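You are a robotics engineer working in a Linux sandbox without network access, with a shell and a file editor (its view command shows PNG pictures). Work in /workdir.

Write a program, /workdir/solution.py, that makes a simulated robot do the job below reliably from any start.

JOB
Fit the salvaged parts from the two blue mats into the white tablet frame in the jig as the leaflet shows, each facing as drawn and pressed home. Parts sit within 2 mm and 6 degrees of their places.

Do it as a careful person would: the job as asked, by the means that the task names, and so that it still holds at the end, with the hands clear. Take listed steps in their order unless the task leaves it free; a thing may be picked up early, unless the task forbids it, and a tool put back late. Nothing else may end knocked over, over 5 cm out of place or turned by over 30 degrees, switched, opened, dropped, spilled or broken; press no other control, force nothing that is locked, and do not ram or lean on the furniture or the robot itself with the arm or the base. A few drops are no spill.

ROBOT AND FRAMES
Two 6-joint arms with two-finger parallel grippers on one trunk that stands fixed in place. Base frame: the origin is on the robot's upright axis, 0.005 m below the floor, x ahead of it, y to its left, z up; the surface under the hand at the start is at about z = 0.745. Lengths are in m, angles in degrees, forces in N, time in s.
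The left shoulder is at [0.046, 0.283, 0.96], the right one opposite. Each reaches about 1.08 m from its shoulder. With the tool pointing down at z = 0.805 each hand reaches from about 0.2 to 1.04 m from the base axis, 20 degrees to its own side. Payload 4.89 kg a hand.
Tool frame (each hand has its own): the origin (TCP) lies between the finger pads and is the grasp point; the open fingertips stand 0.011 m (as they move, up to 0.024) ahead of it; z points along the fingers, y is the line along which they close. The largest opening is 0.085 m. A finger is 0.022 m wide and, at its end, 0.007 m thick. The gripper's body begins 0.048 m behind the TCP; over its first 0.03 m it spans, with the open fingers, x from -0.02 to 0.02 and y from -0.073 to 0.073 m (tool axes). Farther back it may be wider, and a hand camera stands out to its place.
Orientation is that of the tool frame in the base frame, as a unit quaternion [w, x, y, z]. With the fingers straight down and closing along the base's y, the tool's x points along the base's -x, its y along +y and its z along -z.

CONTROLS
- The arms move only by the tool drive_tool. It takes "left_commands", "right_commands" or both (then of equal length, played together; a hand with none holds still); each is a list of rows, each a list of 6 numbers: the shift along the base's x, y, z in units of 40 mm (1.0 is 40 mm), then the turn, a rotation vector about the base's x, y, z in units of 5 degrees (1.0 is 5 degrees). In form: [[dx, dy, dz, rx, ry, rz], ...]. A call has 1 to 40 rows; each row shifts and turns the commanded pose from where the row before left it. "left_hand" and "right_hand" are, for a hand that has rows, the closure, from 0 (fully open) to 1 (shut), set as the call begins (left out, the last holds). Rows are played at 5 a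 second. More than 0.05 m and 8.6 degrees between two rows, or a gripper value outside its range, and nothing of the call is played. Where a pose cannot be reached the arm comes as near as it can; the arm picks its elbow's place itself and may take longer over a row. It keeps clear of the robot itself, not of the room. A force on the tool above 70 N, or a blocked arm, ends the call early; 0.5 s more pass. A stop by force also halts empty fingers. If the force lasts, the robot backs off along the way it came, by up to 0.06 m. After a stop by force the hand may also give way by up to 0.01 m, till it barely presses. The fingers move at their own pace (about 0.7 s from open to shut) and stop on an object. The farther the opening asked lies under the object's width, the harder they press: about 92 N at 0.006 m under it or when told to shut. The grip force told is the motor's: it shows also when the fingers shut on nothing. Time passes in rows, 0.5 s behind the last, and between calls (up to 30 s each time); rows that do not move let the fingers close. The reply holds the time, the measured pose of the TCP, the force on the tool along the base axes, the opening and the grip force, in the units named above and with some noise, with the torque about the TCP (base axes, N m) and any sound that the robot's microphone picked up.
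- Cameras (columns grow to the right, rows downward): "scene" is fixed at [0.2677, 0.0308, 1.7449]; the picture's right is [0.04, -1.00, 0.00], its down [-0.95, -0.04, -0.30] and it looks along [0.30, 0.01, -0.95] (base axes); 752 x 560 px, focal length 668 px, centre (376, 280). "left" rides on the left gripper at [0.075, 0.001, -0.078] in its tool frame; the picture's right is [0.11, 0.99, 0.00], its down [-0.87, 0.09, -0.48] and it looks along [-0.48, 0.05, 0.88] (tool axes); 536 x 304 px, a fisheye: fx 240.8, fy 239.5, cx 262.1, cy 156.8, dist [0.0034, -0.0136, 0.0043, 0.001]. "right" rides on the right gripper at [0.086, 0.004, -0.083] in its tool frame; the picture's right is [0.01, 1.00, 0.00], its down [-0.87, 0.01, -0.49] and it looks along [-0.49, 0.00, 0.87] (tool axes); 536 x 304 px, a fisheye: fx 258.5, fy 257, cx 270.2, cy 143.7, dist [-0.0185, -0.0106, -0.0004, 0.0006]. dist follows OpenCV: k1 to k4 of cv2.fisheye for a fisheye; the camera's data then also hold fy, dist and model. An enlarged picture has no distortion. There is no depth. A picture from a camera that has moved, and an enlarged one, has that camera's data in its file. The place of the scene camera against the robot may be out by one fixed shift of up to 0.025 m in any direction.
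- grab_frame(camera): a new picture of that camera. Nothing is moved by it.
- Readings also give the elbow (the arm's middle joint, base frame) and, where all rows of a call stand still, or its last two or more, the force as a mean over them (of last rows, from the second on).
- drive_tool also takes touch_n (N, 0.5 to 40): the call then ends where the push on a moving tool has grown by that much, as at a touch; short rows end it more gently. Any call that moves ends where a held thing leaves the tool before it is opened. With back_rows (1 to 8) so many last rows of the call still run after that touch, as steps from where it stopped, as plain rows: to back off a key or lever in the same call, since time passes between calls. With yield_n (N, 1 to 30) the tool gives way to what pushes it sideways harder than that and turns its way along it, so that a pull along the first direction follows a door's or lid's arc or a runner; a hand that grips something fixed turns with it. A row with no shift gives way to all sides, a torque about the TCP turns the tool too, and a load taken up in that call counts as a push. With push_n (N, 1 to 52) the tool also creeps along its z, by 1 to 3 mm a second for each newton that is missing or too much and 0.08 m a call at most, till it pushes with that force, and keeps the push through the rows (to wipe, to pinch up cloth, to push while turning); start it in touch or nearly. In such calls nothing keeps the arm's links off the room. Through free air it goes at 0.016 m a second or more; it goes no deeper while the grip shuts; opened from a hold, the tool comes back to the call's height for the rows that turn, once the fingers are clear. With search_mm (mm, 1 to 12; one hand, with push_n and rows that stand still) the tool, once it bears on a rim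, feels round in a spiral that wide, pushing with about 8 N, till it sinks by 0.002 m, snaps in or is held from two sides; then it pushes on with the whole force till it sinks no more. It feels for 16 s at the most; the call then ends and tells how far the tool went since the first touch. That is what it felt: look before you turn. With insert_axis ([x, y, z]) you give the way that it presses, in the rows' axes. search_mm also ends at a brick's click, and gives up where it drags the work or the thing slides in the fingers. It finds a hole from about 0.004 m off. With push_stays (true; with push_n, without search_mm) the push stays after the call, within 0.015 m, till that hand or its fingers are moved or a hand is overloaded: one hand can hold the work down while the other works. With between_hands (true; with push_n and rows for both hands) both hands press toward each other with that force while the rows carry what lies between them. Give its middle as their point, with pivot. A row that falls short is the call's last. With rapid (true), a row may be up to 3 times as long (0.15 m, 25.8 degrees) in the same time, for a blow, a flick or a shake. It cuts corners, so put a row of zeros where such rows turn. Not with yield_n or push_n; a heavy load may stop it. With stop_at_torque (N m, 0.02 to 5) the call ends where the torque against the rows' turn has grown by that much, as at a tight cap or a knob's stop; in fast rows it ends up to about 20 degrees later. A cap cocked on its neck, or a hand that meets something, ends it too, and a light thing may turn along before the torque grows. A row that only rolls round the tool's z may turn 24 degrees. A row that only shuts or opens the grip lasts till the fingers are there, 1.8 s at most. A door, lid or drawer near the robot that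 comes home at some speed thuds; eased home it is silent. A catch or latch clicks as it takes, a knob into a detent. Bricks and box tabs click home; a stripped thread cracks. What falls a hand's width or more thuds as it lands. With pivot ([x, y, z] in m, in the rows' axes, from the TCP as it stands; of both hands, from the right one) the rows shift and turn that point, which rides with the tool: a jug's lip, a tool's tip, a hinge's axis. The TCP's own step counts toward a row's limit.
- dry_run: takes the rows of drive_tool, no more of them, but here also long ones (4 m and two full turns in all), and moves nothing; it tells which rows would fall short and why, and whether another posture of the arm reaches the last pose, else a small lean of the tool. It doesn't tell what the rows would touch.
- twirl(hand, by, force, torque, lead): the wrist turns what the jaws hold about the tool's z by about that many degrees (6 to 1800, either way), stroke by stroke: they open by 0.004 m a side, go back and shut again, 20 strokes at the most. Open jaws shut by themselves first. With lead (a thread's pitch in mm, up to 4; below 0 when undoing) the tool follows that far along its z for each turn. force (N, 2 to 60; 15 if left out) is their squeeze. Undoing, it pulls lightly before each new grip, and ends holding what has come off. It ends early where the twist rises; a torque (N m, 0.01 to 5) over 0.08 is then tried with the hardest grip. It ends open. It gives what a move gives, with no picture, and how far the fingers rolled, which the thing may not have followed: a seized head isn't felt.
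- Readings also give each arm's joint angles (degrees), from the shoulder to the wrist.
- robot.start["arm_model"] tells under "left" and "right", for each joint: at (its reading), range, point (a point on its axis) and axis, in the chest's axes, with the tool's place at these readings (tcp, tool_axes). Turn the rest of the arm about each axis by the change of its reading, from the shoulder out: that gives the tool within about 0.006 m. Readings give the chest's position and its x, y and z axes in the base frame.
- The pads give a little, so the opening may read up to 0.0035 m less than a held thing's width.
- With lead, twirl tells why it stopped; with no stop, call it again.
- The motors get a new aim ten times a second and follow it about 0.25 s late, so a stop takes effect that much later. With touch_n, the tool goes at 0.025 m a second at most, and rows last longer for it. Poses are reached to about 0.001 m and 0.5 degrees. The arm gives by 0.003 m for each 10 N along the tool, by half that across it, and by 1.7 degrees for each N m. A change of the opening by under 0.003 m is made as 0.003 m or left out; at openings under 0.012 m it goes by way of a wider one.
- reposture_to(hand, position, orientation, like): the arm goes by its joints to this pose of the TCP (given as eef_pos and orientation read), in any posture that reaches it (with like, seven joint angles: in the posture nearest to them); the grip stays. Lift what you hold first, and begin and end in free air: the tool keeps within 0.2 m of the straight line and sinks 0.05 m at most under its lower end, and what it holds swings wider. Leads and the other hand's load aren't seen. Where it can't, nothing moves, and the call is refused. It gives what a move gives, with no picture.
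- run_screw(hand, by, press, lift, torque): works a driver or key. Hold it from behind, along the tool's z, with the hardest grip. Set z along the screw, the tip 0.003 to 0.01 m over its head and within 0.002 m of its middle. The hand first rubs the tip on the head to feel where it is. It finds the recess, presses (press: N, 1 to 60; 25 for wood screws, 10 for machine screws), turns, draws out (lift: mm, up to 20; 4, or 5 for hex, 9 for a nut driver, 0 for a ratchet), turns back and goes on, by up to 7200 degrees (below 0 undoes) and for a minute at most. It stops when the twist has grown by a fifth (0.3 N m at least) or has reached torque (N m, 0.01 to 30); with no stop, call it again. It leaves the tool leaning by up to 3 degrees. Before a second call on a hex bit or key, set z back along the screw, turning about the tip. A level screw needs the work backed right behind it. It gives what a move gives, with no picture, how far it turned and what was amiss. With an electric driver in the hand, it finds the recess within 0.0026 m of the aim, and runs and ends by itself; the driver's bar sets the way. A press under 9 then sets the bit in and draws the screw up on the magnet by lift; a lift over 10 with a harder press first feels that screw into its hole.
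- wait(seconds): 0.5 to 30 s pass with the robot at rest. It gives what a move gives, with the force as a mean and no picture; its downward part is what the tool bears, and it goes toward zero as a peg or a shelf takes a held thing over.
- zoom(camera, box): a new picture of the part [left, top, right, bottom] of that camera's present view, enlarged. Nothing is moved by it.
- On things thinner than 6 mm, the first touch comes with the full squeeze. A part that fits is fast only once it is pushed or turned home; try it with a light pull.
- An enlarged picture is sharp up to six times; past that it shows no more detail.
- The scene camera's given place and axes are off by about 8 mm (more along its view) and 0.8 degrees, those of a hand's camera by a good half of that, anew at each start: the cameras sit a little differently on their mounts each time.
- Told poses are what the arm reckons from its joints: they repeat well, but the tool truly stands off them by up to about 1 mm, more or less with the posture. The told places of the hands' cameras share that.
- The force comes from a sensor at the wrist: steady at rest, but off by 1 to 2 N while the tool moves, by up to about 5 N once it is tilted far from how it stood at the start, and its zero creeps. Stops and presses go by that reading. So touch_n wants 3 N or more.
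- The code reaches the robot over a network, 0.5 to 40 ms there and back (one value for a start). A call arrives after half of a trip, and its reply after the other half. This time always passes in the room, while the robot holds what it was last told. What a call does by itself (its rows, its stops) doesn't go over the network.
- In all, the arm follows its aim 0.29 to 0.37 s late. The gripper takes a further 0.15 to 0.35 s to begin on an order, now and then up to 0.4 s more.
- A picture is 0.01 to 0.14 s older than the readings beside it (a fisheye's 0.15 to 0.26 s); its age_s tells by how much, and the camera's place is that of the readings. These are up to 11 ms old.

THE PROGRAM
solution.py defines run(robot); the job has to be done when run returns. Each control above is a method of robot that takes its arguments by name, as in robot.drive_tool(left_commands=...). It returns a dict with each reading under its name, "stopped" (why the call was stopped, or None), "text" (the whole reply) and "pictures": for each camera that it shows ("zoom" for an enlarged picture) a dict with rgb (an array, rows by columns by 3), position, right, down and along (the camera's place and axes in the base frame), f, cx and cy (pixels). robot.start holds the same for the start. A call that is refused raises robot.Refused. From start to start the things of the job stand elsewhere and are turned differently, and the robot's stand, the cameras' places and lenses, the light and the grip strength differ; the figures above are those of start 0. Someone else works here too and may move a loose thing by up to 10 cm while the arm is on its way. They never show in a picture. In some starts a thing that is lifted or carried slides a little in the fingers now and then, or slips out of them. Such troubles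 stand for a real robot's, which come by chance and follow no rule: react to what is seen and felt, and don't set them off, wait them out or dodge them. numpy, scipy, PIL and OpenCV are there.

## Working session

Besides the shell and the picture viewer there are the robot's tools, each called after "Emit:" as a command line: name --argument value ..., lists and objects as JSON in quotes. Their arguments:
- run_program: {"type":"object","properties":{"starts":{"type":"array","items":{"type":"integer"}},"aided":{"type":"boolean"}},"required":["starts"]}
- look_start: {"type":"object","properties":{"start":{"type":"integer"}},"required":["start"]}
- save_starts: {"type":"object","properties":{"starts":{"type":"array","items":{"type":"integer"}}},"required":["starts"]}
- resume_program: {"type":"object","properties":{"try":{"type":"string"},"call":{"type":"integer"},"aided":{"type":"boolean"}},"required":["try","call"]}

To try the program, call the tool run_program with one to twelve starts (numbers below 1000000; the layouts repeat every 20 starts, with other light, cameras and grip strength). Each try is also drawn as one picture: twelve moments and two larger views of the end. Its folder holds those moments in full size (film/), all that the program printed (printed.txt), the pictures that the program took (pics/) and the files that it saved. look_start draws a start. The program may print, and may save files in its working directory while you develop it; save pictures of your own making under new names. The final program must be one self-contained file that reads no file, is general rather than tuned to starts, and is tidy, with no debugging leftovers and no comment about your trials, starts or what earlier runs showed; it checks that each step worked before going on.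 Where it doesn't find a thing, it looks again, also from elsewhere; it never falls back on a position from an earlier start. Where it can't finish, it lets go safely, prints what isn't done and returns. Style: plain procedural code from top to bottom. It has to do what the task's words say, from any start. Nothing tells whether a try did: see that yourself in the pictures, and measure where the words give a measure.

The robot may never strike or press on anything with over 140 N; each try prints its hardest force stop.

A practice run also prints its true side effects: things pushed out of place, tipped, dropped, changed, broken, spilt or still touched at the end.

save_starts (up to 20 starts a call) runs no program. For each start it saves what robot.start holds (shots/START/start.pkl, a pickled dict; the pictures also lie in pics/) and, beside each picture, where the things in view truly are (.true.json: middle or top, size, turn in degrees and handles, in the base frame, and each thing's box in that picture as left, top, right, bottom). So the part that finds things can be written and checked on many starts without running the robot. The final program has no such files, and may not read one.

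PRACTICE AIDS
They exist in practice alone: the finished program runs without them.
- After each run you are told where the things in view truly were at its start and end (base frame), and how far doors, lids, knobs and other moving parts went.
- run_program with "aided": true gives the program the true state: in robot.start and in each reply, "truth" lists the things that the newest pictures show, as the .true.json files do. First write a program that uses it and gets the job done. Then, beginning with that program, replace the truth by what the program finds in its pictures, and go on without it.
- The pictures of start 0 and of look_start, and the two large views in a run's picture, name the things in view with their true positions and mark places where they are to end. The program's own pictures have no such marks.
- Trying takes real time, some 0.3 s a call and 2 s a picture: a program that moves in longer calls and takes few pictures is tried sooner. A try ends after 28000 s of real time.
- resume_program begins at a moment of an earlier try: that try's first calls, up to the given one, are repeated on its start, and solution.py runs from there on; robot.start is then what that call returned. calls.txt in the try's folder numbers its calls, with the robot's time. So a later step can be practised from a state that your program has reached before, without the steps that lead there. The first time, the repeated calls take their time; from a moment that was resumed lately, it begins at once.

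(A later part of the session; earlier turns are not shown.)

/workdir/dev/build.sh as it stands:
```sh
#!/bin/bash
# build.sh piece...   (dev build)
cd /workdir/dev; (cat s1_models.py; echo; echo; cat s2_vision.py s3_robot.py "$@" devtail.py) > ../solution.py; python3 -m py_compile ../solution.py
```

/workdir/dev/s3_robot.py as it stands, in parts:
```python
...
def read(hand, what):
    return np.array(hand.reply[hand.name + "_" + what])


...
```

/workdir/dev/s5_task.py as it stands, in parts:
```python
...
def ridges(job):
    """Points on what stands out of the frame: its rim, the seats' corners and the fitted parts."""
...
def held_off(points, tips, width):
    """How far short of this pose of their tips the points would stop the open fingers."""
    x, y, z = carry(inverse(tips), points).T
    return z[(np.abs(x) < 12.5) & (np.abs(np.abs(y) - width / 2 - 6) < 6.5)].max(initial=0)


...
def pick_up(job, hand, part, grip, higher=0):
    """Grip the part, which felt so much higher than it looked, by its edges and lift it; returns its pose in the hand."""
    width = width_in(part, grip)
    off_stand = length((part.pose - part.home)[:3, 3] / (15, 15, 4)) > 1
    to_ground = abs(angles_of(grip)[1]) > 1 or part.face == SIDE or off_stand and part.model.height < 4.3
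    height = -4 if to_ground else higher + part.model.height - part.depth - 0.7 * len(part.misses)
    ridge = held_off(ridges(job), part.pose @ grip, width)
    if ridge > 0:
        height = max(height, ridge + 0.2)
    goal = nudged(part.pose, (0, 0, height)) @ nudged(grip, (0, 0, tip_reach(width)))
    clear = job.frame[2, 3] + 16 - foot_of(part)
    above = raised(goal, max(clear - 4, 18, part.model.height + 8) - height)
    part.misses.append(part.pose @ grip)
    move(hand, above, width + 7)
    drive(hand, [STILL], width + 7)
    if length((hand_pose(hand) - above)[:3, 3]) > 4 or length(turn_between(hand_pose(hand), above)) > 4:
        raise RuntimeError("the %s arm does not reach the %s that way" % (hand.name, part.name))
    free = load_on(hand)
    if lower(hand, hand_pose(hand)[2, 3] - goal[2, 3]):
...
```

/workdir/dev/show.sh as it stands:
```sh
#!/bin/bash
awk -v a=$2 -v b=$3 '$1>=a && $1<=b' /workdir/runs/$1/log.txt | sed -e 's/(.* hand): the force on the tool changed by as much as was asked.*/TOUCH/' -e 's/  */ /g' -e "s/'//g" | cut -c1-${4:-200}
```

```bash
cd /workdir/dev; ./show.sh 031_start239 55 150 170 | grep -v '^[0-9]* [0-9]* \. ' ; ls ../runs/031_start239 | grep -v pkl | head
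```

```text
57 96 examine 0 0.913 0.200 0 <529.27 -323.00 751.83 | 74.56 0.00 0.00>
57 96 spot battery 0.935 <548.89 -220.37 751.96 | 88.05 -0.33 0.41>
57 96 spot main board 0.903 <651.61 -285.76 751.78 | 64.76 -0.16 -0.20>
57 96 spot charging board 0.737 <551.16 247.65 753.80 | -108.61 0.50 -0.08>
57 96 spot speaker 0.967 <735.28 -298.68 752.55 | -90.08 -0.02 -0.12>
57 96 spot speaker 0.964 <715.49 -358.22 753.55 | -91.22 0.13 -0.36>
57 96 spot flex link 0.743 <683.82 240.24 752.98 | -94.25 0.14 0.13>
57 96 spot aerial block 0.954 <622.79 352.30 753.40 | -83.47 -0.03 -0.13>
57 96 spot narrow board 0.791 <559.27 344.86 756.74 | 71.14 0.23 0.02>
57 96 spot buzzer motor 0.754 <750.62 308.49 751.07 | -94.14 0.01 -0.86>
57 96 spot headphone jack 0.897 <743.61 234.76 750.28 | 79.93 -0.07 -0.80>
57 96 spot camera module 0.804 <690.30 327.58 752.54 | -94.58 0.00 0.40>
57 96 spot long shield can 0.971 <618.39 230.24 754.96 | -92.51 -0.03 0.04>
57 96 spot square shield can 0.970 <627.35 298.84 751.99 | -80.56 0.16 -0.02>
57 96 spot side key 0.980 <738.27 -240.18 754.74 | -99.44 0.00 -0.05>
61 132 ===== charging board left face 0 seat 7.799 <0.00 0.00 0.00 | 90.00 0.00 0.00>
63 135 see 0.763 <0.45 -0.14 0.66 | 0.11 0.36 0.29>
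65 139 see 0.802 <-0.15 -0.11 -0.02 | -0.04 0.11 0.29>
65 139 seen <550.86 247.01 752.32 | -108.50 0.00 0.00> moved <0.37 -0.13 0.49 | 0.11 0.00 0.00>
68 145 touched -0.765
73 154 grip -0.134 23.2 depth 3.372 [ 0.2 0.2 -0.6] <-0.15 -0.00 -21.27 | -90.00 0.00 0.00>
74 157 load [-0.58 0.55 0.33]
77 162 frame 0.995 <-0.38 0.24 0.24 | 0.03 -0.12 -0.05>
79 164 frame 0.994 <0.09 -0.02 -0.18 | 0.02 0.07 -0.06>
80 164 hover 0.779 <0.06 0.34 -0.07 | -0.50 0.34 0.08> grip 23.2
82 168 landed <0.04 0.00 2.22 | -0.18 -0.01 -0.14> tips 1.403 [0.1 0.2 0.2] False
87 173 frame 0.998 <0.27 -0.24 0.13 | 0.02 0.00 -0.01>
88 173 see 0.815 <-0.09 -0.24 0.95 | 0.45 0.66 -0.06>
88 173 released <-0.03 -0.14 -0.00 | 0.45 0.66 -0.06>
91 181 top 0.856 False
93 184 pressed [-1.5 0.9 13.4] True [-1. 1. 0.]
99 195 ===== main board right face 0 seat 6.689 <-53.21 0.00 0.00 | 0.00 0.00 0.00>
101 198 see 0.887 <0.23 0.10 -0.10 | -0.02 0.04 -0.22>
103 200 see 0.907 <-0.08 -0.49 0.28 | 0.01 -0.00 -0.14>
103 200 seen <651.82 -285.63 751.90 | 64.74 0.00 0.00> moved <0.21 -0.15 0.08 | -0.02 0.00 0.00>
106 206 touched -0.978
111 216 grip 0.146 28.4 depth 3.895 [1.4 0.5 1.3] <52.47 0.00 -23.19 | 0.00 0.00 0.00>
112 218 load [-0.4 -0.28 -0.62]
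115 224 frame 0.989 <0.30 -0.76 -0.33 | 0.10 0.03 0.06>
117 225 frame 1.000 <-0.11 -0.02 0.10 | -0.03 0.03 0.05>
118 225 hover 0.978 <0.98 -0.00 0.03 | 0.37 0.05 -0.09> grip 28.2
120 230 landed <-0.66 1.11 0.79 | -0.19 -0.16 0.25> tips -0.058 [0.3 0.9 1.8] False
125 236 frame 0.994 <0.04 2.07 -0.47 | -2.08 -0.05 0.04>
126 236 see 0.871 <-1.22 -2.83 0.18 | 2.63 0.85 0.44>
126 236 released <-1.21 -2.81 -0.03 | 2.63 0.85 0.44>
128 238 frame 0.949 <-0.34 0.12 0.30 | -0.03 -0.03 0.05>
134 248 examine 0 0.823 0.200 0 <552.37 -39.50 759.76 | -70.31 0.00 0.00>
134 248 ===== main board left face 0 seat 17.796 <-53.21 0.00 0.00 | 0.00 0.00 0.00>
140 264 grip -6.654 0.1 depth 2.624 [ 0.7 0.3 -0.1] <54.00 -0.00 -25.26 | 0.00 0.00 0.00>
140 264 PRINT Trying again: the fingers did not get the main board.
140 264 ERR the fingers did not get the main board
144 273 frame 0.952 <0.41 -0.25 -0.07 | -0.00 -0.02 0.06>
150 282 examine 0 0.789 0.200 0 <553.24 -39.32 760.14 | -70.68 0.00 0.00>
150 282 ===== main board left face 0 seat 22.834 <-53.21 0.00 0.00 | 0.00 0.00 0.00>
calls.txt
film
film.png
log.txt
pics
printed.txt
solution.py
```

```bash
cd /workdir/dev; ./show.sh 031_start239 400 600 150 | grep -v '^[0-9]* [0-9]* \. ' | grep -v examine
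```

```text
400 714 top -0.513 True
400 714 pressed [-0.4 -0.2 0.3] True [0. 0. 0.]
405 720 ===== headphone jack left face 0 seat 7.216 <0.00 0.00 0.00 | 0.00 0.00 0.00>
407 724 see 0.964 <0.07 0.21 -0.63 | -0.02 0.11 -0.01>
409 726 see 0.942 <0.15 -0.24 0.36 | 0.01 0.39 -0.09>
409 726 seen <742.78 235.10 751.89 | 79.91 0.00 0.00> moved <0.01 0.10 0.06 | -0.02 0.00 0.00>
412 732 touched -0.394
417 740 grip -0.122 48.0 depth 3.503 [-0.1 0. -0.3] <0.41 -0.00 -25.81 | 0.00 0.00 0.00>
418 743 load [ 0.65 -0.41 0.54]
421 749 frame 1.000 <-0.18 -0.16 0.19 | -0.08 0.07 0.02>
423 750 frame 0.998 <-0.29 -0.23 -0.08 | 0.03 0.00 -0.08>
424 750 hover 0.798 <-0.15 -0.41 -0.02 | -0.04 0.22 0.01> grip 48.1
426 755 landed <0.63 -0.05 0.34 | -0.15 -0.27 -0.03> tips 2.184 [ 0.4 -0.2 1.5] False
431 762 frame 0.994 <0.45 0.42 -0.14 | 0.04 -0.04 -0.01>
432 762 see 0.706 <0.23 0.05 -0.79 | -0.38 -0.03 -0.10>
432 762 released <0.19 -0.03 -0.00 | -0.38 -0.03 -0.10>
435 771 top 0.147 False
445 786 pressed [-2.5 -0.7 50.6] False [-6. 3. 0.]
449 791 frame 0.981 <-1.75 -4.44 0.03 | -0.09 0.04 -0.02>
450 791 see 0.794 <-0.06 -0.28 0.44 | -0.08 0.03 -0.09>
450 791 released <-0.05 -0.24 -0.00 | -0.08 0.03 -0.09>
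453 801 top -3.668 False
465 822 pressed [ 1. -0.5 52. ] False [-7. 2. 0.]
470 833 frame 0.382 <-0.92 3.94 -0.50 | -0.48 0.72 -0.29>
475 834 frame again <622.93 -31.83 756.82 | -72.77 -0.01 -1.51>
483 856 ===== headphone jack left face 0 seat 6.900 <0.00 0.00 0.00 | 0.00 0.00 0.00>
487 866 grip -0.122 46.3 depth 4.835 [-0.3 -0.2 -0.3] <-0.03 -0.00 -24.58 | 0.00 0.00 0.00>
488 868 load [ 0.09 0.47 -0.58]
491 870 frame 0.998 <-0.25 0.07 0.39 | -0.15 -0.05 0.07>
493 872 frame 0.998 <-0.39 -0.18 0.02 | -0.02 0.02 -0.03>
494 872 hover 0.789 <-0.17 0.11 0.00 | 0.24 0.05 -0.10> grip 46.4
496 876 landed <-0.12 0.95 -2.29 | 0.01 -0.39 0.31> tips -1.721 [-0.1 -0.9 0.5] False
501 883 frame 0.994 <0.70 0.50 0.18 | -0.34 -0.15 0.05>
502 883 see 0.810 <0.01 0.38 -2.08 | -0.40 -0.09 -0.15>
502 883 released <-0.12 0.12 0.00 | -0.40 -0.09 -0.15>
505 892 top -4.265 False
515 907 pressed [ 0. 0.7 51.4] False [-5. 2. 0.]
519 912 frame 0.992 <1.24 -1.25 -0.19 | -0.45 -0.21 0.14>
520 912 see 0.808 <-0.07 -0.14 -2.01 | -0.28 -0.05 -0.14>
520 912 released <-0.18 -0.36 -0.01 | -0.28 -0.05 -0.14>
523 921 top -5.355 False
535 943 pressed [-1.2 3.3 52.2] False [-7. 2. 0.]
540 953 frame 0.983 <0.30 -2.85 -0.62 | -0.13 -0.30 0.71>
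547 974 ===== headphone jack left face 0 seat 6.484 <0.00 0.00 0.00 | 0.00 0.00 0.00>
551 985 grip -0.122 48.0 depth 4.030 [ 0. -0.5 0.1] <0.11 -0.00 -25.38 | 0.00 0.00 0.00>
552 987 load [ 0.15 0.31 -0.19]
555 989 frame 0.998 <-0.56 0.53 0.63 | -0.16 0.16 -0.16>
557 991 frame 0.998 <-0.38 -0.33 0.13 | -0.01 0.04 -0.06>
558 991 hover 0.347 <0.14 -0.01 -0.00 | -0.00 0.03 0.01> grip 44.8
558 991 slid 0.584 <-1.20 0.60 -0.23 | -0.68 0.22 -0.41>
560 995 landed <-0.21 -0.29 -1.98 | -0.20 0.11 -0.16> tips -0.593 [-1.4 -0.8 1.1] False
565 1002 frame 0.993 <0.19 -0.02 0.19 | 0.01 -0.46 0.12>
566 1002 see 0.762 <-0.04 0.24 -2.02 | -0.53 0.01 -0.11>
566 1002 released <-0.14 0.03 0.00 | -0.53 0.01 -0.11>
569 1011 top -4.932 False
579 1026 pressed [-0.4 1.1 51.5] False [-6. 3. 0.]
583 1032 frame 0.993 <0.43 -1.12 -0.17 | -0.31 0.06 0.09>
584 1032 see 0.781 <-0.14 -0.33 -1.81 | -0.66 -0.01 -0.13>
584 1032 released <-0.23 -0.50 -0.00 | -0.66 -0.01 -0.13>
587 1041 top -4.087 False
592 1052 pressed [-0.6 2.3 18.3] True [-2. 0. 0.]
598 1063 ===== side key right face 0 seat 7.944 <0.00 0.00 0.00 | 90.00 0.00 0.00>
600 1066 see 0.981 <-0.33 -0.04 0.70 | -179.80 0.06 0.06>
```

```bash
cd /workdir/dev; cat ed.py; python3 - <<'E'
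s=open('s5_task.py').read()
old="""    height = -4 if to_ground else higher + part.model.height - part.depth - 0.7 * len(part.misses)
    ridge = held_off(ridges(job), part.pose @ grip, width)
    if ridge > 0:
        height = max(height, ridge + 0.2)
"""
new="""    height = -4 if to_ground else higher + part.model.height - part.depth
    ridge = held_off(ridges(job), part.pose @ grip, width)
    if ridge > 0:
        height = max(height, ridge + 0.2)
    height -= 0.8 * len(part.misses)
"""
assert old in s
open('s5_task.py','w').write(s.replace(old,new))
E
./build.sh s4_survey.py s5_task.py; cat ../runs/031_start239/printed.txt | head -30 | cut -c1-300; ls ../runs/031_start239/film
```

```text
def edit(f,*pairs):
    s=open(f).read()
    for a,b in zip(pairs[::2],pairs[1::2]):
        assert s.count(a)==1,(f,s.count(a),a)
        s=s.replace(a,b)
    open(f,'w').write(s)
def swap(f,name,new):
    import re
    s=open(f).read()
    m=re.search(r'^def %s\(.*?(?=^\n\n(?:def |# ---|[A-Z])|\Z)'%name,s,re.S|re.M); assert m,name
    open(f,'w').write(s[:m.start()]+new.strip('\n')+'\n'+s[m.end():] if new else s[:m.start()]+s[m.end()+2:])
00_0s.png
01_50s.png
02_89s.png
03_187s.png
04_269s.png
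05_423s.png
06_586s.png
07_852s.png
08_996s.png
09_1230s.png
10_1438s.png
11_1752s.png
```

View /workdir/runs/031_start239/film.png

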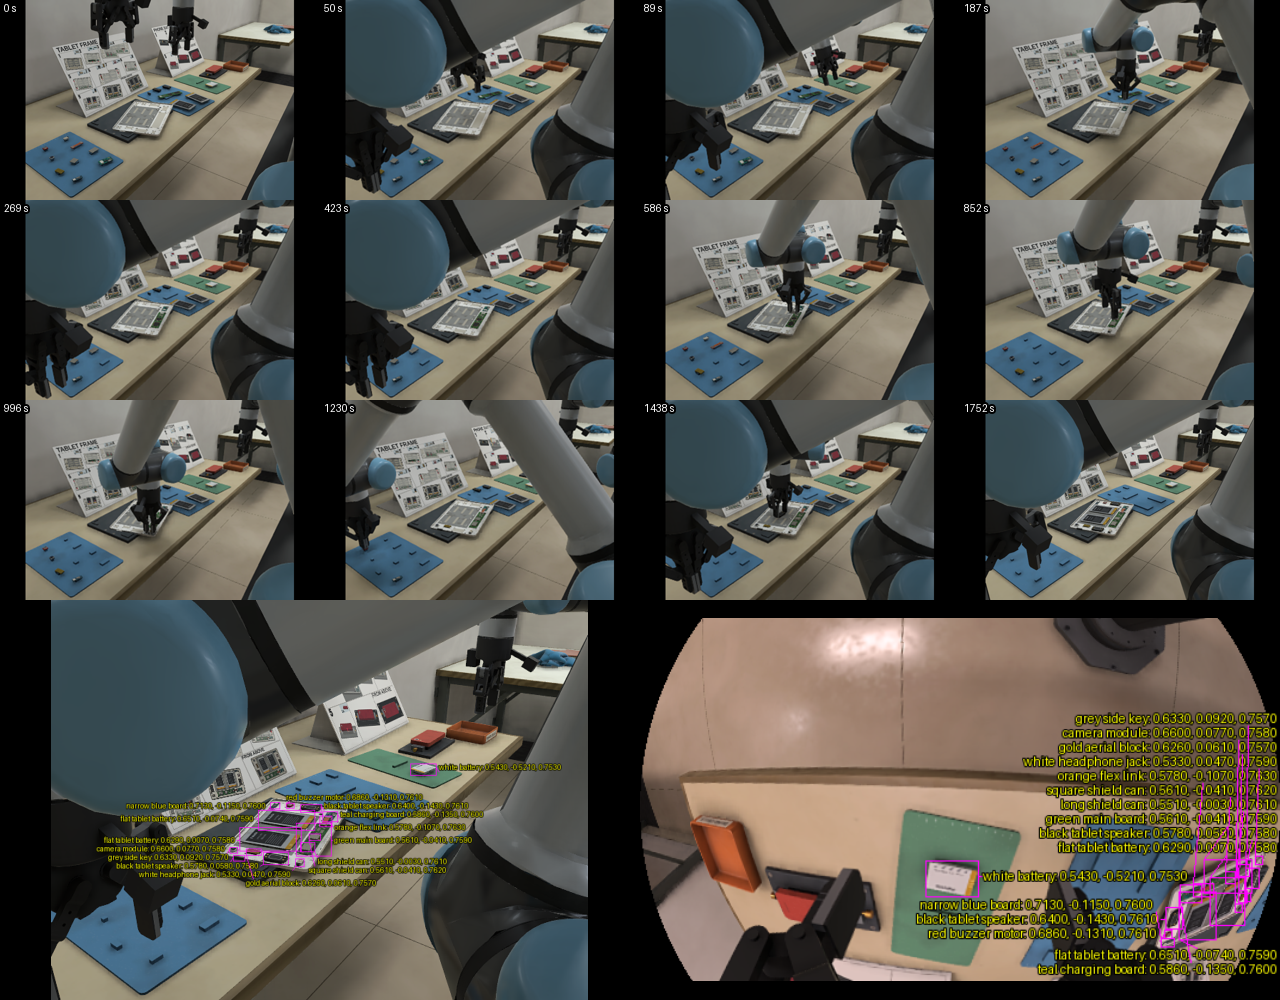

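Emit:
run_program --starts '[242,247,252,254,259,262,267,274,279,249]'

```text
start 242: the program ran to its end; ended at 2241 s after 1302 calls; force stops 1, the hardest at 70 N; side effects: tb frame was pushed out of place; picture: runs/032_start242/film.png
truly, at the start (base frame, m): flat tablet battery middle [0.661, 0.379, 0.747], turned -53.0 degrees; flat tablet battery middle [0.677, 0.278, 0.747], turned -94.0 degrees; black tablet speaker middle [0.489, 0.359, 0.747], turned -64.0 degrees; black tablet speaker middle [0.698, -0.255, 0.748], turned -17.0 degrees; green main board middle [0.57, 0.305, 0.747], turned 100.0 degrees; teal charging board middle [0.498, 0.295, 0.746], turned 174.0 degrees; long shield can middle [0.616, -0.253, 0.746], turned -86.0 degrees; square shield can middle [0.628, -0.321, 0.746], turned -97.0 degrees; orange flex link middle [0.551, -0.276, 0.746], turned -85.0 degrees; white headphone jack middle [0.48, -0.28, 0.748], turned -108.0 degrees; gold aerial block middle [0.636, -0.378, 0.747], turned -83.0 degrees; camera module middle [0.487, -0.362, 0.748], turned -91.0 degrees; red buzzer motor middle [0.559, -0.367, 0.748], turned 97.0 degrees; narrow blue board middle [0.709, -0.35, 0.747], turned -83.0 degrees; grey side key middle [0.507, 0.237, 0.748], turned -80.0 degrees; blue parts mat middle [0.591, -0.319, 0.739], turned -83.0 degrees
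truly, at the end (base frame, m): flat tablet battery middle [0.55, 0.034, 0.754], turned -86.0 degrees; flat tablet battery middle [0.556, -0.05, 0.754], turned -86.0 degrees; black tablet speaker middle [0.509, 0.094, 0.754], turned -86.0 degrees; black tablet speaker middle [0.532, -0.116, 0.754], turned -85.0 degrees; green main board middle [0.474, 0.0, 0.754], turned -86.0 degrees; teal charging board middle [0.481, -0.097, 0.753], turned -86.0 degrees; long shield can middle [0.471, 0.039, 0.756], turned -85.0 degrees; square shield can middle [0.474, 0.0, 0.757], turned -176.0 degrees; orange flex link middle [0.478, -0.068, 0.757], turned -85.0 degrees; white headphone jack middle [0.463, 0.092, 0.755], turned -86.0 degrees; gold aerial block middle [0.557, 0.088, 0.754], turned -86.0 degrees; camera module middle [0.593, 0.097, 0.755], turned 91.0 degrees; red buzzer motor middle [0.579, -0.113, 0.754], turned 96.0 degrees; narrow blue board middle [0.61, -0.102, 0.753], turned -85.0 degrees; grey side key middle [0.57, 0.118, 0.754], turned -86.0 degrees; blue charging lead middle [0.495, 0.499, 0.736]

start 247: the program ran to its end; ended at 1170 s after 738 calls; force stops 0; side effects: none; picture: runs/032_start247/film.png
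truly, at the start (base frame, m): flat tablet battery middle [0.654, -0.104, 0.744], turned 129.0 degrees; flat tablet battery middle [0.684, -0.21, 0.744], turned 122.0 degrees; black tablet speaker middle [0.634, 0.431, 0.746], turned -27.0 degrees; black tablet speaker middle [0.504, -0.205, 0.745], turned -51.0 degrees; green main board middle [0.576, -0.194, 0.744], turned -69.0 degrees; teal charging board middle [0.479, -0.153, 0.744], turned -165.0 degrees; long shield can middle [0.558, 0.431, 0.744], turned 88.0 degrees; square shield can middle [0.561, 0.374, 0.744], turned -86.0 degrees; orange flex link middle [0.486, 0.423, 0.744], turned -88.0 degrees; white headphone jack middle [0.418, 0.422, 0.746], turned -102.0 degrees; gold aerial block middle [0.636, 0.335, 0.745], turned 151.0 degrees; camera module middle [0.49, 0.333, 0.746], turned 78.0 degrees; red buzzer motor middle [0.427, 0.346, 0.746], turned -87.0 degrees; narrow blue board middle [0.564, 0.308, 0.745], turned -159.0 degrees; grey side key middle [0.519, -0.271, 0.745], turned 106.0 degrees; blue parts mat middle [0.524, 0.372, 0.737], turned -88.0 degrees
truly, at the end (base frame, m): flat tablet battery middle [0.66, 0.094, 0.749], turned -68.0 degrees; flat tablet battery middle [0.629, 0.172, 0.75], turned -68.0 degrees; black tablet speaker middle [0.658, 0.024, 0.748], turned -68.0 degrees; black tablet speaker middle [0.571, 0.215, 0.752], turned -68.0 degrees; green main board middle [0.567, 0.115, 0.75], turned -68.0 degrees; teal charging board middle [0.604, 0.026, 0.747], turned -68.0 degrees; long shield can middle [0.552, 0.151, 0.753], turned 112.0 degrees; square shield can middle [0.567, 0.115, 0.752], turned -160.0 degrees; orange flex link middle [0.593, 0.052,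 0.751], turned -69.0 degrees; white headphone jack middle [0.528, 0.199, 0.752], turned -67.0 degrees; gold aerial block middle [0.618, 0.224, 0.751], turned 113.0 degrees; camera module middle [0.649, 0.244, 0.752], turned 22.0 degrees; red buzzer motor middle [0.702, 0.042, 0.748], turned -67.0 degrees; narrow blue board middle [0.727, 0.061, 0.747], turned -68.0 degrees; grey side key middle [0.621, 0.256, 0.752], turned 112.0 degrees; blue charging lead middle [0.465, 0.602, 0.735]

start 252: the program ran to its end; ended at 3201 s after 1808 calls; force stops 1, the hardest at 70 N; side effects: none; picture: runs/032_start252/film.png
truly, at the start (base frame, m): flat tablet battery middle [0.574, 0.279, 0.746], turned -65.0 degrees; flat tablet battery middle [0.572, 0.166, 0.746], turned 82.0 degrees; black tablet speaker middle [0.382, 0.28, 0.746], turned 70.0 degrees; black tablet speaker middle [0.379, 0.222, 0.746], turned 100.0 degrees; green main board middle [0.466, 0.215, 0.746], turned 107.0 degrees; teal charging board middle [0.615, -0.334, 0.745], turned -80.0 degrees; long shield can middle [0.553, -0.317, 0.745], turned 99.0 degrees; square shield can middle [0.538, -0.381, 0.745], turned -62.0 degrees; orange flex link middle [0.479, -0.316, 0.744], turned -94.0 degrees; white headphone jack middle [0.411, -0.317, 0.746], turned -87.0 degrees; gold aerial block middle [0.538, -0.441, 0.745], turned -95.0 degrees; camera module middle [0.468, -0.414, 0.747], turned -90.0 degrees; red buzzer motor middle [0.406, -0.391, 0.746], turned -95.0 degrees; narrow blue board middle [0.609, -0.429, 0.745], turned -95.0 degrees; grey side key middle [0.38, 0.154, 0.746], turned -89.0 degrees; bare tablet frame middle [0.553, -0.009, 0.751], turned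 -75.0 degrees
truly, at the end (base frame, m): flat tablet battery middle [0.574, 0.282, 0.746], turned -64.0 degrees; flat tablet battery middle [0.571, 0.174, 0.746], turned 94.0 degrees; black tablet speaker middle [0.382, 0.282, 0.746], turned 71.0 degrees; black tablet speaker middle [0.379, 0.224, 0.746], turned 101.0 degrees; green main board middle [0.51, -0.005, 0.751], turned -69.0 degrees; teal charging board middle [0.544, -0.096, 0.749], turned -69.0 degrees; long shield can middle [0.496, 0.031, 0.755], turned 109.0 degrees; square shield can middle [0.51, -0.005, 0.754], turned -69.0 degrees; orange flex link middle [0.534, -0.069, 0.753], turned -70.0 degrees; white headphone jack middle [0.473, 0.079, 0.754], turned -69.0 degrees; gold aerial block middle [0.537, -0.441, 0.745], turned -95.0 degrees; camera module middle [0.596, 0.121, 0.756], turned -159.0 degrees; red buzzer motor middle [0.406, -0.391, 0.746], turned -95.0 degrees; narrow blue board middle [0.609, -0.429, 0.745], turned -95.0 degrees; grey side key middle [0.568, 0.134, 0.755], turned -69.0 degrees; white battery middle [0.422, -0.563, 0.746], turned -102.0 degrees

start 254: the program ran to its end; ended at 1329 s after 800 calls; force stops 0; side effects: none; picture: runs/032_start254/film.png
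truly, at the start (base frame, m): flat tablet battery middle [0.772, 0.465, 0.758], turned -120.0 degrees; flat tablet battery middle [0.758, 0.351, 0.758], turned 62.0 degrees; black tablet speaker middle [0.582, 0.505, 0.758], turned 101.0 degrees; black tablet speaker middle [0.571, 0.44, 0.758], turned 108.0 degrees; green main board middle [0.657, 0.423, 0.758], turned -83.0 degrees; teal charging board middle [0.819, -0.172, 0.757], turned 83.0 degrees; long shield can middle [0.743, -0.173, 0.756], turned 112.0 degrees; square shield can middle [0.742, -0.233, 0.756], turned 107.0 degrees; orange flex link middle [0.676, -0.186, 0.756], turned -84.0 degrees; white headphone jack middle [0.604, -0.186, 0.758], turned 93.0 degrees; gold aerial block middle [0.751, -0.294, 0.757], turned -86.0 degrees; camera module middle [0.676, -0.277, 0.758], turned -99.0 degrees; red buzzer motor middle [0.612, -0.263, 0.758], turned 82.0 degrees; narrow blue board middle [0.824, -0.271, 0.757], turned 90.0 degrees; grey side key middle [0.558, 0.371, 0.758], turned -99.0 degrees; blue parts mat middle [0.681, 0.418, 0.75], turned -99.0 degrees
truly, at the end (base frame, m): flat tablet battery middle [0.742, 0.039, 0.763], turned -55.0 degrees; flat tablet battery middle [0.692, 0.11, 0.761], turned -55.0 degrees; black tablet speaker middle [0.755, -0.032, 0.764], turned 125.0 degrees; black tablet speaker middle [0.624, 0.141, 0.761], turned 125.0 degrees; green main board middle [0.642, 0.039, 0.762], turned -55.0 degrees; teal charging board middle [0.7, -0.043, 0.763], turned -55.0 degrees; long shield can middle [0.62, 0.072, 0.764], turned 125.0 degrees; square shield can middle [0.642, 0.039, 0.764], turned 125.0 degrees; orange flex link middle [0.682, -0.019, 0.766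], turned -54.0 degrees; white headphone jack middle [0.585, 0.115, 0.761], turned -56.0 degrees; gold aerial block middle [0.67, 0.161, 0.76], turned -55.0 degrees; camera module middle [0.697, 0.188, 0.762], turned -145.0 degrees; red buzzer motor middle [0.795, -0.005, 0.764], turned 35.0 degrees; narrow blue board middle [0.816, 0.02, 0.763], turned -56.0 degrees; grey side key middle [0.666, 0.193, 0.761], turned -55.0 degrees; blue charging lead middle [0.567, 0.645, 0.746]

start 259: the program ran to its end; ended at 1311 s after 824 calls; force stops 0; side effects: none; picture: runs/032_start259/film.png
truly, at the start (base frame, m): flat tablet battery middle [0.529, -0.323, 0.753], turned 75.0 degrees; flat tablet battery middle [0.548, -0.22, 0.753], turned 88.0 degrees; black tablet speaker middle [0.716, -0.358, 0.754], turned 89.0 degrees; black tablet speaker middle [0.736, -0.298, 0.754], turned -90.0 degrees; green main board middle [0.651, -0.285, 0.753], turned 65.0 degrees; teal charging board middle [0.551, 0.247, 0.753], turned -109.0 degrees; long shield can middle [0.619, 0.229, 0.752], turned -92.0 degrees; square shield can middle [0.627, 0.298, 0.752], turned -80.0 degrees; orange flex link middle [0.684, 0.24, 0.752], turned 86.0 degrees; white headphone jack middle [0.742, 0.235, 0.754], turned 80.0 degrees; gold aerial block middle [0.623, 0.352, 0.753], turned -83.0 degrees; camera module middle [0.69, 0.327, 0.754], turned 86.0 degrees; red buzzer motor middle [0.75, 0.308, 0.754], turned 86.0 degrees; narrow blue board middle [0.559, 0.345, 0.753], turned 71.0 degrees; grey side key middle [0.74, -0.24, 0.754], turned 81.0 degrees; blue parts mat middle [0.655, 0.291, 0.746], turned 86.0 degrees
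truly, at the end (base frame, m): flat tablet battery middle [0.621, 0.002, 0.758], turned -79.0 degrees; flat tablet battery middle [0.637, -0.08, 0.759], turned -79.0 degrees; black tablet speaker middle [0.572, 0.056, 0.759], turned -79.0 degrees; black tablet speaker middle [0.622, -0.149, 0.761], turned 102.0 degrees; green main board middle [0.549, -0.042, 0.76], turned -78.0 degrees; teal charging board middle [0.568, -0.137, 0.76], turned -78.0 degrees; long shield can middle [0.541, -0.003, 0.762], turned -78.0 degrees; square shield can middle [0.549, -0.041, 0.762], turned -78.0 degrees; orange flex link middle [0.563, -0.109, 0.763], turned 102.0 degrees; white headphone jack middle [0.527, 0.048, 0.76], turned -77.0 degrees; gold aerial block middle [0.62, 0.056, 0.757], turned -77.0 degrees; camera module middle [0.655, 0.07, 0.758], turned 12.0 degrees; red buzzer motor middle [0.668, -0.14, 0.76], turned 11.0 degrees; narrow blue board middle [0.697, -0.126, 0.758], turned -77.0 degrees; grey side key middle [0.629, 0.087, 0.758], turned 101.0 degrees; white battery middle [0.543, -0.521, 0.753], turned -101.0 degrees

start 262: the program ran to its end; ended at 1157 s after 708 calls; force stops 0; side effects: none; picture: runs/032_start262/film.png
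truly, at the start (base frame, m): flat tablet battery middle [0.661, 0.379, 0.747], turned -53.0 degrees; flat tablet battery middle [0.677, 0.278, 0.747], turned -94.0 degrees; black tablet speaker middle [0.489, 0.359, 0.747], turned -64.0 degrees; black tablet speaker middle [0.698, -0.255, 0.748], turned -17.0 degrees; green main board middle [0.57, 0.305, 0.747], turned 100.0 degrees; teal charging board middle [0.498, 0.295, 0.746], turned 174.0 degrees; long shield can middle [0.616, -0.253, 0.746], turned -86.0 degrees; square shield can middle [0.628, -0.321, 0.746], turned -97.0 degrees; orange flex link middle [0.551, -0.276, 0.746], turned -84.0 degrees; white headphone jack middle [0.48, -0.28, 0.748], turned -108.0 degrees; gold aerial block middle [0.636, -0.378, 0.747], turned -83.0 degrees; camera module middle [0.487, -0.362, 0.748], turned -91.0 degrees; red buzzer motor middle [0.559, -0.367, 0.748], turned 97.0 degrees; narrow blue board middle [0.709, -0.35, 0.747], turned -83.0 degrees; grey side key middle [0.507, 0.237, 0.748], turned -80.0 degrees; blue parts mat middle [0.591, -0.319, 0.739], turned -83.0 degrees
truly, at the end (base frame, m): flat tablet battery middle [0.621, -0.045, 0.752], turned -77.0 degrees; flat tablet battery middle [0.602, 0.037, 0.752], turned -77.0 degrees; black tablet speaker middle [0.553, 0.09, 0.753], turned -77.0 degrees; black tablet speaker middle [0.607, -0.114, 0.753], turned -77.0 degrees; green main board middle [0.532, -0.008, 0.754], turned -77.0 degrees; teal charging board middle [0.553, -0.103, 0.753], turned -77.0 degrees; long shield can middle [0.523, 0.03, 0.757], turned -78.0 degrees; square shield can middle [0.532, -0.008, 0.757], turned -168.0 degrees; orange flex link middle [0.547,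 -0.075, 0.757], turned -76.0 degrees; white headphone jack middle [0.507, 0.081, 0.755], turned -76.0 degrees; gold aerial block middle [0.601, 0.092, 0.751], turned -76.0 degrees; camera module middle [0.636, 0.106, 0.752], turned -167.0 degrees; red buzzer motor middle [0.653, -0.104, 0.752], turned 103.0 degrees; narrow blue board middle [0.681, -0.089, 0.75], turned -77.0 degrees; grey side key middle [0.609, 0.122, 0.752], turned -77.0 degrees; blue charging lead middle [0.496, 0.498, 0.736]

start 267: the program ran to its end; ended at 1304 s after 820 calls; force stops 0; side effects: none; picture: runs/032_start267/film.png
truly, at the start (base frame, m): flat tablet battery middle [0.654, -0.104, 0.744], turned 129.0 degrees; flat tablet battery middle [0.684, -0.21, 0.744], turned 122.0 degrees; black tablet speaker middle [0.634, 0.431, 0.746], turned -27.0 degrees; black tablet speaker middle [0.504, -0.205, 0.745], turned -51.0 degrees; green main board middle [0.576, -0.194, 0.744], turned -69.0 degrees; teal charging board middle [0.479, -0.153, 0.744], turned -165.0 degrees; long shield can middle [0.558, 0.431, 0.744], turned 88.0 degrees; square shield can middle [0.561, 0.374, 0.744], turned -86.0 degrees; orange flex link middle [0.486, 0.423, 0.744], turned -88.0 degrees; white headphone jack middle [0.418, 0.422, 0.746], turned -102.0 degrees; gold aerial block middle [0.636, 0.335, 0.745], turned 151.0 degrees; camera module middle [0.49, 0.333, 0.746], turned 78.0 degrees; red buzzer motor middle [0.427, 0.346, 0.746], turned -87.0 degrees; narrow blue board middle [0.564, 0.308, 0.745], turned -159.0 degrees; grey side key middle [0.519, -0.271, 0.745], turned 106.0 degrees; blue parts mat middle [0.524, 0.372, 0.737], turned -88.0 degrees
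truly, at the end (base frame, m): flat tablet battery middle [0.6, 0.165, 0.75], turned -65.0 degrees; flat tablet battery middle [0.634, 0.089, 0.749], turned -65.0 degrees; black tablet speaker middle [0.636, 0.019, 0.75], turned -65.0 degrees; black tablet speaker middle [0.54, 0.206, 0.752], turned -65.0 degrees; green main board middle [0.54, 0.106, 0.752], turned -65.0 degrees; teal charging board middle [0.581, 0.018, 0.75], turned -65.0 degrees; long shield can middle [0.524, 0.141, 0.754], turned 116.0 degrees; square shield can middle [0.54, 0.106, 0.754], turned -66.0 degrees; orange flex link middle [0.569, 0.044, 0.754], turned -67.0 degrees; white headphone jack middle [0.498, 0.188, 0.753], turned -67.0 degrees; gold aerial block middle [0.586, 0.217, 0.75], turned 115.0 degrees; camera module middle [0.617, 0.238, 0.75], turned 24.0 degrees; red buzzer motor middle [0.678, 0.039, 0.749], turned -65.0 degrees; narrow blue board middle [0.702, 0.059, 0.747], turned -65.0 degrees; grey side key middle [0.588, 0.249, 0.75], turned 115.0 degrees; blue charging lead middle [0.465, 0.602, 0.735]

start 274: the program ran to its end; ended at 1216 s after 760 calls; force stops 0; side effects: none; picture: runs/032_start274/film.png
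truly, at the start (base frame, m): flat tablet battery middle [0.772, 0.465, 0.758], turned -120.0 degrees; flat tablet battery middle [0.758, 0.351, 0.758], turned 62.0 degrees; black tablet speaker middle [0.582, 0.505, 0.758], turned 101.0 degrees; black tablet speaker middle [0.571, 0.44, 0.758], turned 108.0 degrees; green main board middle [0.657, 0.423, 0.758], turned -83.0 degrees; teal charging board middle [0.819, -0.172, 0.757], turned 83.0 degrees; long shield can middle [0.743, -0.173, 0.756], turned 112.0 degrees; square shield can middle [0.742, -0.233, 0.756], turned 107.0 degrees; orange flex link middle [0.676, -0.186, 0.756], turned -84.0 degrees; white headphone jack middle [0.604, -0.186, 0.758], turned 93.0 degrees; gold aerial block middle [0.751, -0.294, 0.757], turned -86.0 degrees; camera module middle [0.676, -0.277, 0.758], turned -99.0 degrees; red buzzer motor middle [0.612, -0.263, 0.758], turned 82.0 degrees; narrow blue board middle [0.824, -0.271, 0.757], turned 90.0 degrees; grey side key middle [0.558, 0.371, 0.758], turned -99.0 degrees; blue parts mat middle [0.681, 0.418, 0.75], turned -99.0 degrees
truly, at the end (base frame, m): flat tablet battery middle [0.742, 0.035, 0.763], turned -57.0 degrees; flat tablet battery middle [0.695, 0.107, 0.761], turned -57.0 degrees; black tablet speaker middle [0.754, -0.037, 0.764], turned 123.0 degrees; black tablet speaker middle [0.629, 0.141, 0.761], turned 123.0 degrees; green main board middle [0.643, 0.038, 0.762], turned -57.0 degrees; teal charging board middle [0.698, -0.045, 0.763], turned -58.0 degrees; long shield can middle [0.622, 0.072, 0.764], turned 123.0 degrees; square shield can middle [0.643, 0.039, 0.764], turned 122.0 degrees; orange flex link middle [0.682, -0.021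, 0.766], turned -57.0 degrees; white headphone jack middle [0.588, 0.116, 0.761], turned -57.0 degrees; gold aerial block middle [0.674, 0.159, 0.76], turned -58.0 degrees; camera module middle [0.703, 0.185, 0.762], turned -149.0 degrees; red buzzer motor middle [0.795, -0.01, 0.765], turned 33.0 degrees; narrow blue board middle [0.817, 0.014, 0.763], turned -57.0 degrees; grey side key middle [0.671, 0.192, 0.761], turned -57.0 degrees; blue charging lead middle [0.566, 0.645, 0.746]

start 279: the program ran to its end; ended at 1268 s after 791 calls; force stops 0; side effects: none; picture: runs/032_start279/film.png
truly, at the start (base frame, m): flat tablet battery middle [0.529, -0.323, 0.753], turned 75.0 degrees; flat tablet battery middle [0.548, -0.22, 0.753], turned 88.0 degrees; black tablet speaker middle [0.716, -0.358, 0.754], turned 89.0 degrees; black tablet speaker middle [0.736, -0.298, 0.754], turned -90.0 degrees; green main board middle [0.651, -0.285, 0.753], turned 65.0 degrees; teal charging board middle [0.551, 0.247, 0.753], turned -109.0 degrees; long shield can middle [0.619, 0.229, 0.752], turned -92.0 degrees; square shield can middle [0.627, 0.298, 0.752], turned -80.0 degrees; orange flex link middle [0.684, 0.24, 0.752], turned 86.0 degrees; white headphone jack middle [0.742, 0.235, 0.754], turned 80.0 degrees; gold aerial block middle [0.623, 0.352, 0.753], turned -83.0 degrees; camera module middle [0.69, 0.327, 0.754], turned 86.0 degrees; red buzzer motor middle [0.75, 0.308, 0.754], turned 86.0 degrees; narrow blue board middle [0.559, 0.345, 0.753], turned 71.0 degrees; grey side key middle [0.74, -0.24, 0.754], turned 81.0 degrees; blue parts mat middle [0.655, 0.291, 0.746], turned 86.0 degrees
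truly, at the end (base frame, m): flat tablet battery middle [0.624, 0.008, 0.758], turned -72.0 degrees; flat tablet battery middle [0.65, -0.071, 0.759], turned -72.0 degrees; black tablet speaker middle [0.569, 0.056, 0.759], turned -71.0 degrees; black tablet speaker middle [0.643, -0.142, 0.76], turned 109.0 degrees; green main board middle [0.558, -0.044, 0.76], turned -71.0 degrees; teal charging board middle [0.589, -0.136, 0.76], turned -71.0 degrees; long shield can middle [0.545, -0.007, 0.762], turned -71.0 degrees; square shield can middle [0.558, -0.044, 0.762], turned -72.0 degrees; orange flex link middle [0.58, -0.109, 0.763], turned 108.0 degrees; white headphone jack middle [0.525, 0.042, 0.76], turned -70.0 degrees; gold aerial block middle [0.616, 0.062, 0.757], turned -72.0 degrees; camera module middle [0.649, 0.079, 0.758], turned 18.0 degrees; red buzzer motor middle [0.688, -0.127, 0.76], turned 18.0 degrees; narrow blue board middle [0.715, -0.109, 0.758], turned -72.0 degrees; grey side key middle [0.622, 0.093, 0.758], turned 108.0 degrees; white battery middle [0.543, -0.521, 0.753], turned -101.0 degrees

start 249: the program ran to its end; ended at 1258 s after 751 calls; force stops 0; side effects: none; picture: runs/032_start249/film.png
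truly, at the start (base frame, m): flat tablet battery middle [0.628, 0.412, 0.758], turned -113.0 degrees; flat tablet battery middle [0.615, 0.318, 0.758], turned -89.0 degrees; black tablet speaker middle [0.593, -0.194, 0.758], turned 41.0 degrees; black tablet speaker middle [0.433, 0.452, 0.758], turned -86.0 degrees; green main board middle [0.51, 0.378, 0.758], turned 55.0 degrees; teal charging board middle [0.426, 0.389, 0.757], turned -158.0 degrees; long shield can middle [0.527, -0.192, 0.756], turned -57.0 degrees; square shield can middle [0.529, -0.257, 0.756], turned -113.0 degrees; orange flex link middle [0.458, -0.213, 0.756], turned 96.0 degrees; white headphone jack middle [0.399, -0.224, 0.758], turned 119.0 degrees; gold aerial block middle [0.541, -0.318, 0.757], turned 114.0 degrees; camera module middle [0.47, -0.305, 0.758], turned 105.0 degrees; red buzzer motor middle [0.411, -0.302, 0.758], turned 104.0 degrees; narrow blue board middle [0.608, -0.297, 0.757], turned -87.0 degrees; grey side key middle [0.416, 0.327, 0.758], turned -97.0 degrees; blue parts mat middle [0.499, -0.261, 0.75], turned -82.0 degrees
truly, at the end (base frame, m): flat tablet battery middle [0.589, 0.095, 0.761], turned -93.0 degrees; flat tablet battery middle [0.585, 0.014, 0.761], turned -93.0 degrees; black tablet speaker middle [0.554, -0.047, 0.761], turned 87.0 degrees; black tablet speaker middle [0.556, 0.157, 0.761], turned 87.0 degrees; green main board middle [0.511, 0.071, 0.761], turned -93.0 degrees; teal charging board middle [0.506, -0.023, 0.76], turned -93.0 degrees; long shield can middle [0.513, 0.109, 0.763], turned -93.0 degrees; square shield can middle [0.511, 0.071, 0.763], turned -3.0 degrees; orange flex link middle [0.508, 0.004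, 0.763], turned 87.0 degrees; white headphone jack middle [0.511, 0.16, 0.761], turned -92.0 degrees; gold aerial block middle [0.601, 0.146, 0.76], turned -93.0 degrees; camera module middle [0.637, 0.151, 0.762], turned -93.0 degrees; red buzzer motor middle [0.6, -0.05, 0.761], turned -93.0 degrees; narrow blue board middle [0.63, -0.043, 0.76], turned -93.0 degrees; grey side key middle [0.617, 0.173, 0.761], turned -93.0 degrees; white battery middle [0.444, -0.481, 0.758], turned -96.0 degrees
```

```bash
cd /workdir/dev; python3 sm.py ../runs/032_start242 ../runs/032_start252
```

```text
../runs/032_start242
espot:flex 0.596 e
  69 chargi l g19/3.3 L1.7 *snap P19 
 107 main   l g18/4.8 L1.9 *snap P14 
 145 square r g19/2.9 L1.4 *snap P42 
 187 long   r g19/4.0 L2.6 *snap P50 
 230 flex   r g18/4.5 L2.9 *snap P21 
 268 headph r g17/3.3 L1.5 P52 F0.99(-0.6,-5.3,-1.0) P52 F0.98(-0.7,-4.6,0.3) e
    339 l0>seat(0,0,0,0 c7) g17/3.5 L0.7 P52 STOP@372 F0.88(-2.0,-4.9,-0.2) R[0.1 -1.4 -2] e
    386 l0>seat(0,0,0,0 c7) g17/2.8 L0.3 P53 F0.99(0.1,-2.3,-0.1) P51 F0.19(0.1,-1.4,0.3) FA e
    456 l0>seat(0,0,0,0 c7) g17/3.7 L-1.8 P50 P53 F0.98(0.0,-5.3,-0.1) e
    520 l0>seat(0,0,0,0 c7) g17/4.0 L-1.8 P54 P53 F0.97(1.2,-6.2,-0.2) e
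    584 l0>seat(0,0,0,0 c6) g17/3.9 L-2.3 P52 P52 F0.97(0.7,-6.8,0.9) e
    648 l0>seat(0,0,0,0 c7) g20/3.9 L-3.7 F0.99(-2.4,-5.3,-0.0) R[-0.4 11.1 -3] e
    677 l0>seat(0,0,0,0 c11) g17/3.0 L-1.8 P53 P51 F0.32(0.1,-2.0,3.4) FA e
    747 l0>seat(0,0,0,0 c12) g9/0.9 w-4.1 MISS e
    766 l0>seat(0,0,0,0 c19) g18/3.2 h0.5(0.3,0.1) L2.2 P51 P52 F0.96(1.1,-2.2,0.1) e
    830 l0>seat(0,0,0,0 c10) g18/3.4 h0.5(0.1,-0.6) L2.1 *snap P25 
 861 side   l g22/3.8 L-3.3 P26 *snap P13 
 901 camera r g15/4.3 L-3.0 R[-0.1 -3.1 -1] e
    937 l0>seat(0,0,0,0 c11) g17/3.1 h0.6(0.2,-0.3) L-2.8 *snap P10 
 967 aerial r g19/3.5 L-3.5 *snap P10 
1003 buzzer r g22/3.3 L-3.1 *snap P7 
1040 narrow r g19/4.2 L-3.1 *snap P14 
1078 speake l g19/3.2 L1.0 P51 flat-0.1 
1130 speake r g19/3.9 L1.1 P50 flat0.3 
1182 batter l g19/3.6 L0.3 F0.36(0.4,0.1,4.9) FA P51 flat0.4 
1239 batter l g19/3.1 L0.8 P51 flat0.4 real 2411.278 cpu 223.850 
../runs/032_start252
e
  62 chargi r g18/3.4 L1.6 *snap P26 
 102 main   l g18/3.7 L2.6 *snap P37 
 144 square r g18/2.5 L1.1 *snap P20 
 182 long   r g18/2.7 SLIP e
    209 l0>seat(-0,-3,90,25 c16) g18/-0.3 L3.1 F0.40(-2.1,0.4,0.1) FA *snap P20 
 250 flex   r g18/5.1 h0.6(-0.2,-0.5) L3.4 *snap P31 
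 290 headph r g18/3.3 L1.1 *snap P10 
 330 side   l g20/3.3 L-1.2 P27 *snap P4 
 368 camera r g19/4.4 F0.75(0.3,-0.3,0.2) L1.8 P52 P53 e
    439 l0>seat(0,0,0,0 c7) g19/4.5 L0.9 P53 P52 e
    503 l0>seat(0,0,0,0 c7) g19/3.6 L0.8 P54 P52 e
    567 l0>seat(0,0,0,0 c7) g20/4.2 L1.0 P51 P52 e
    631 l0>seat(0,0,0,0 c7) g20/4.6 L1.1 P51 P52 e
    695 l0>seat(0,0,0,0 c7) g19/3.9 SLIP ee
    722 l0>seat(0,0,0,0 c12) g21/1.9 w-5.2 MISS e
    742 l0>seat(-0,-12,90,0 c17) g19/3.6 L0.4 P52 P53 e
    806 l0>seat(0,0,0,0 c7) g20/3.7 L-0.1 P53 P51 e
    870 l0>seat(0,0,0,0 c7) g19/4.0 L0.0 P53 P53 e
    934 l0>seat(0,0,0,0 c7) g19/4.1 L0.4 P53 R[-0.0 -0.1 -4] P52 e
    998 l0>seat(0,0,0,0 c7) g19/4.3 L-0.4 P53 P54 e
    1062 l0>seat(0,0,0,0 c7) g19/3.8 L-0.6 P53 P53 e
    1126 l0>seat(0,0,0,0 c7) g19/4.3 L-0.2 P53 P51 e
    1190 l0>seat(0,0,0,0 c7) g19/4.0 L-0.3 P52 P53 e
    1254 l0>seat(0,0,0,0 c7) g18/4.5 L-0.9 P53 P52 e
    1318 l0>seat(0,0,0,0 c7) g19/3.8 L-1.7 P52 P54 e
    1380 l0>seat(0,0,0,0 c7) g19/4.5 L-0.4 P52 P50 e
    1442 l0>seat(0,0,0,0 c7) g20/3.7 L-0.1 P50 P53 e
    1504 l0>seat(0,0,0,0 c7) g19/3.4 L0.1 P50 STOP@1546 P52 F0.97(3.5,5.8,0.1) e
    1566 l0>seat(0,0,0,0 c7) g19/4.3 L-0.5 P52 P52 e
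    1628 l0>seat(0,0,0,0 c7) g19/5.3 h0.9(1.1,-0.4) L-0.2 P51 P52 e
    1690 l0>seat(0,0,0,0 c7) g19/4.4 L-2.2 P53 P52 e
    1752 l0>seat(0,0,0,0 c7) g19/5.2 L-1.7 P52 P52 STOP Traceback (most recent call last): real 3581.385 cpu 298.183 
```

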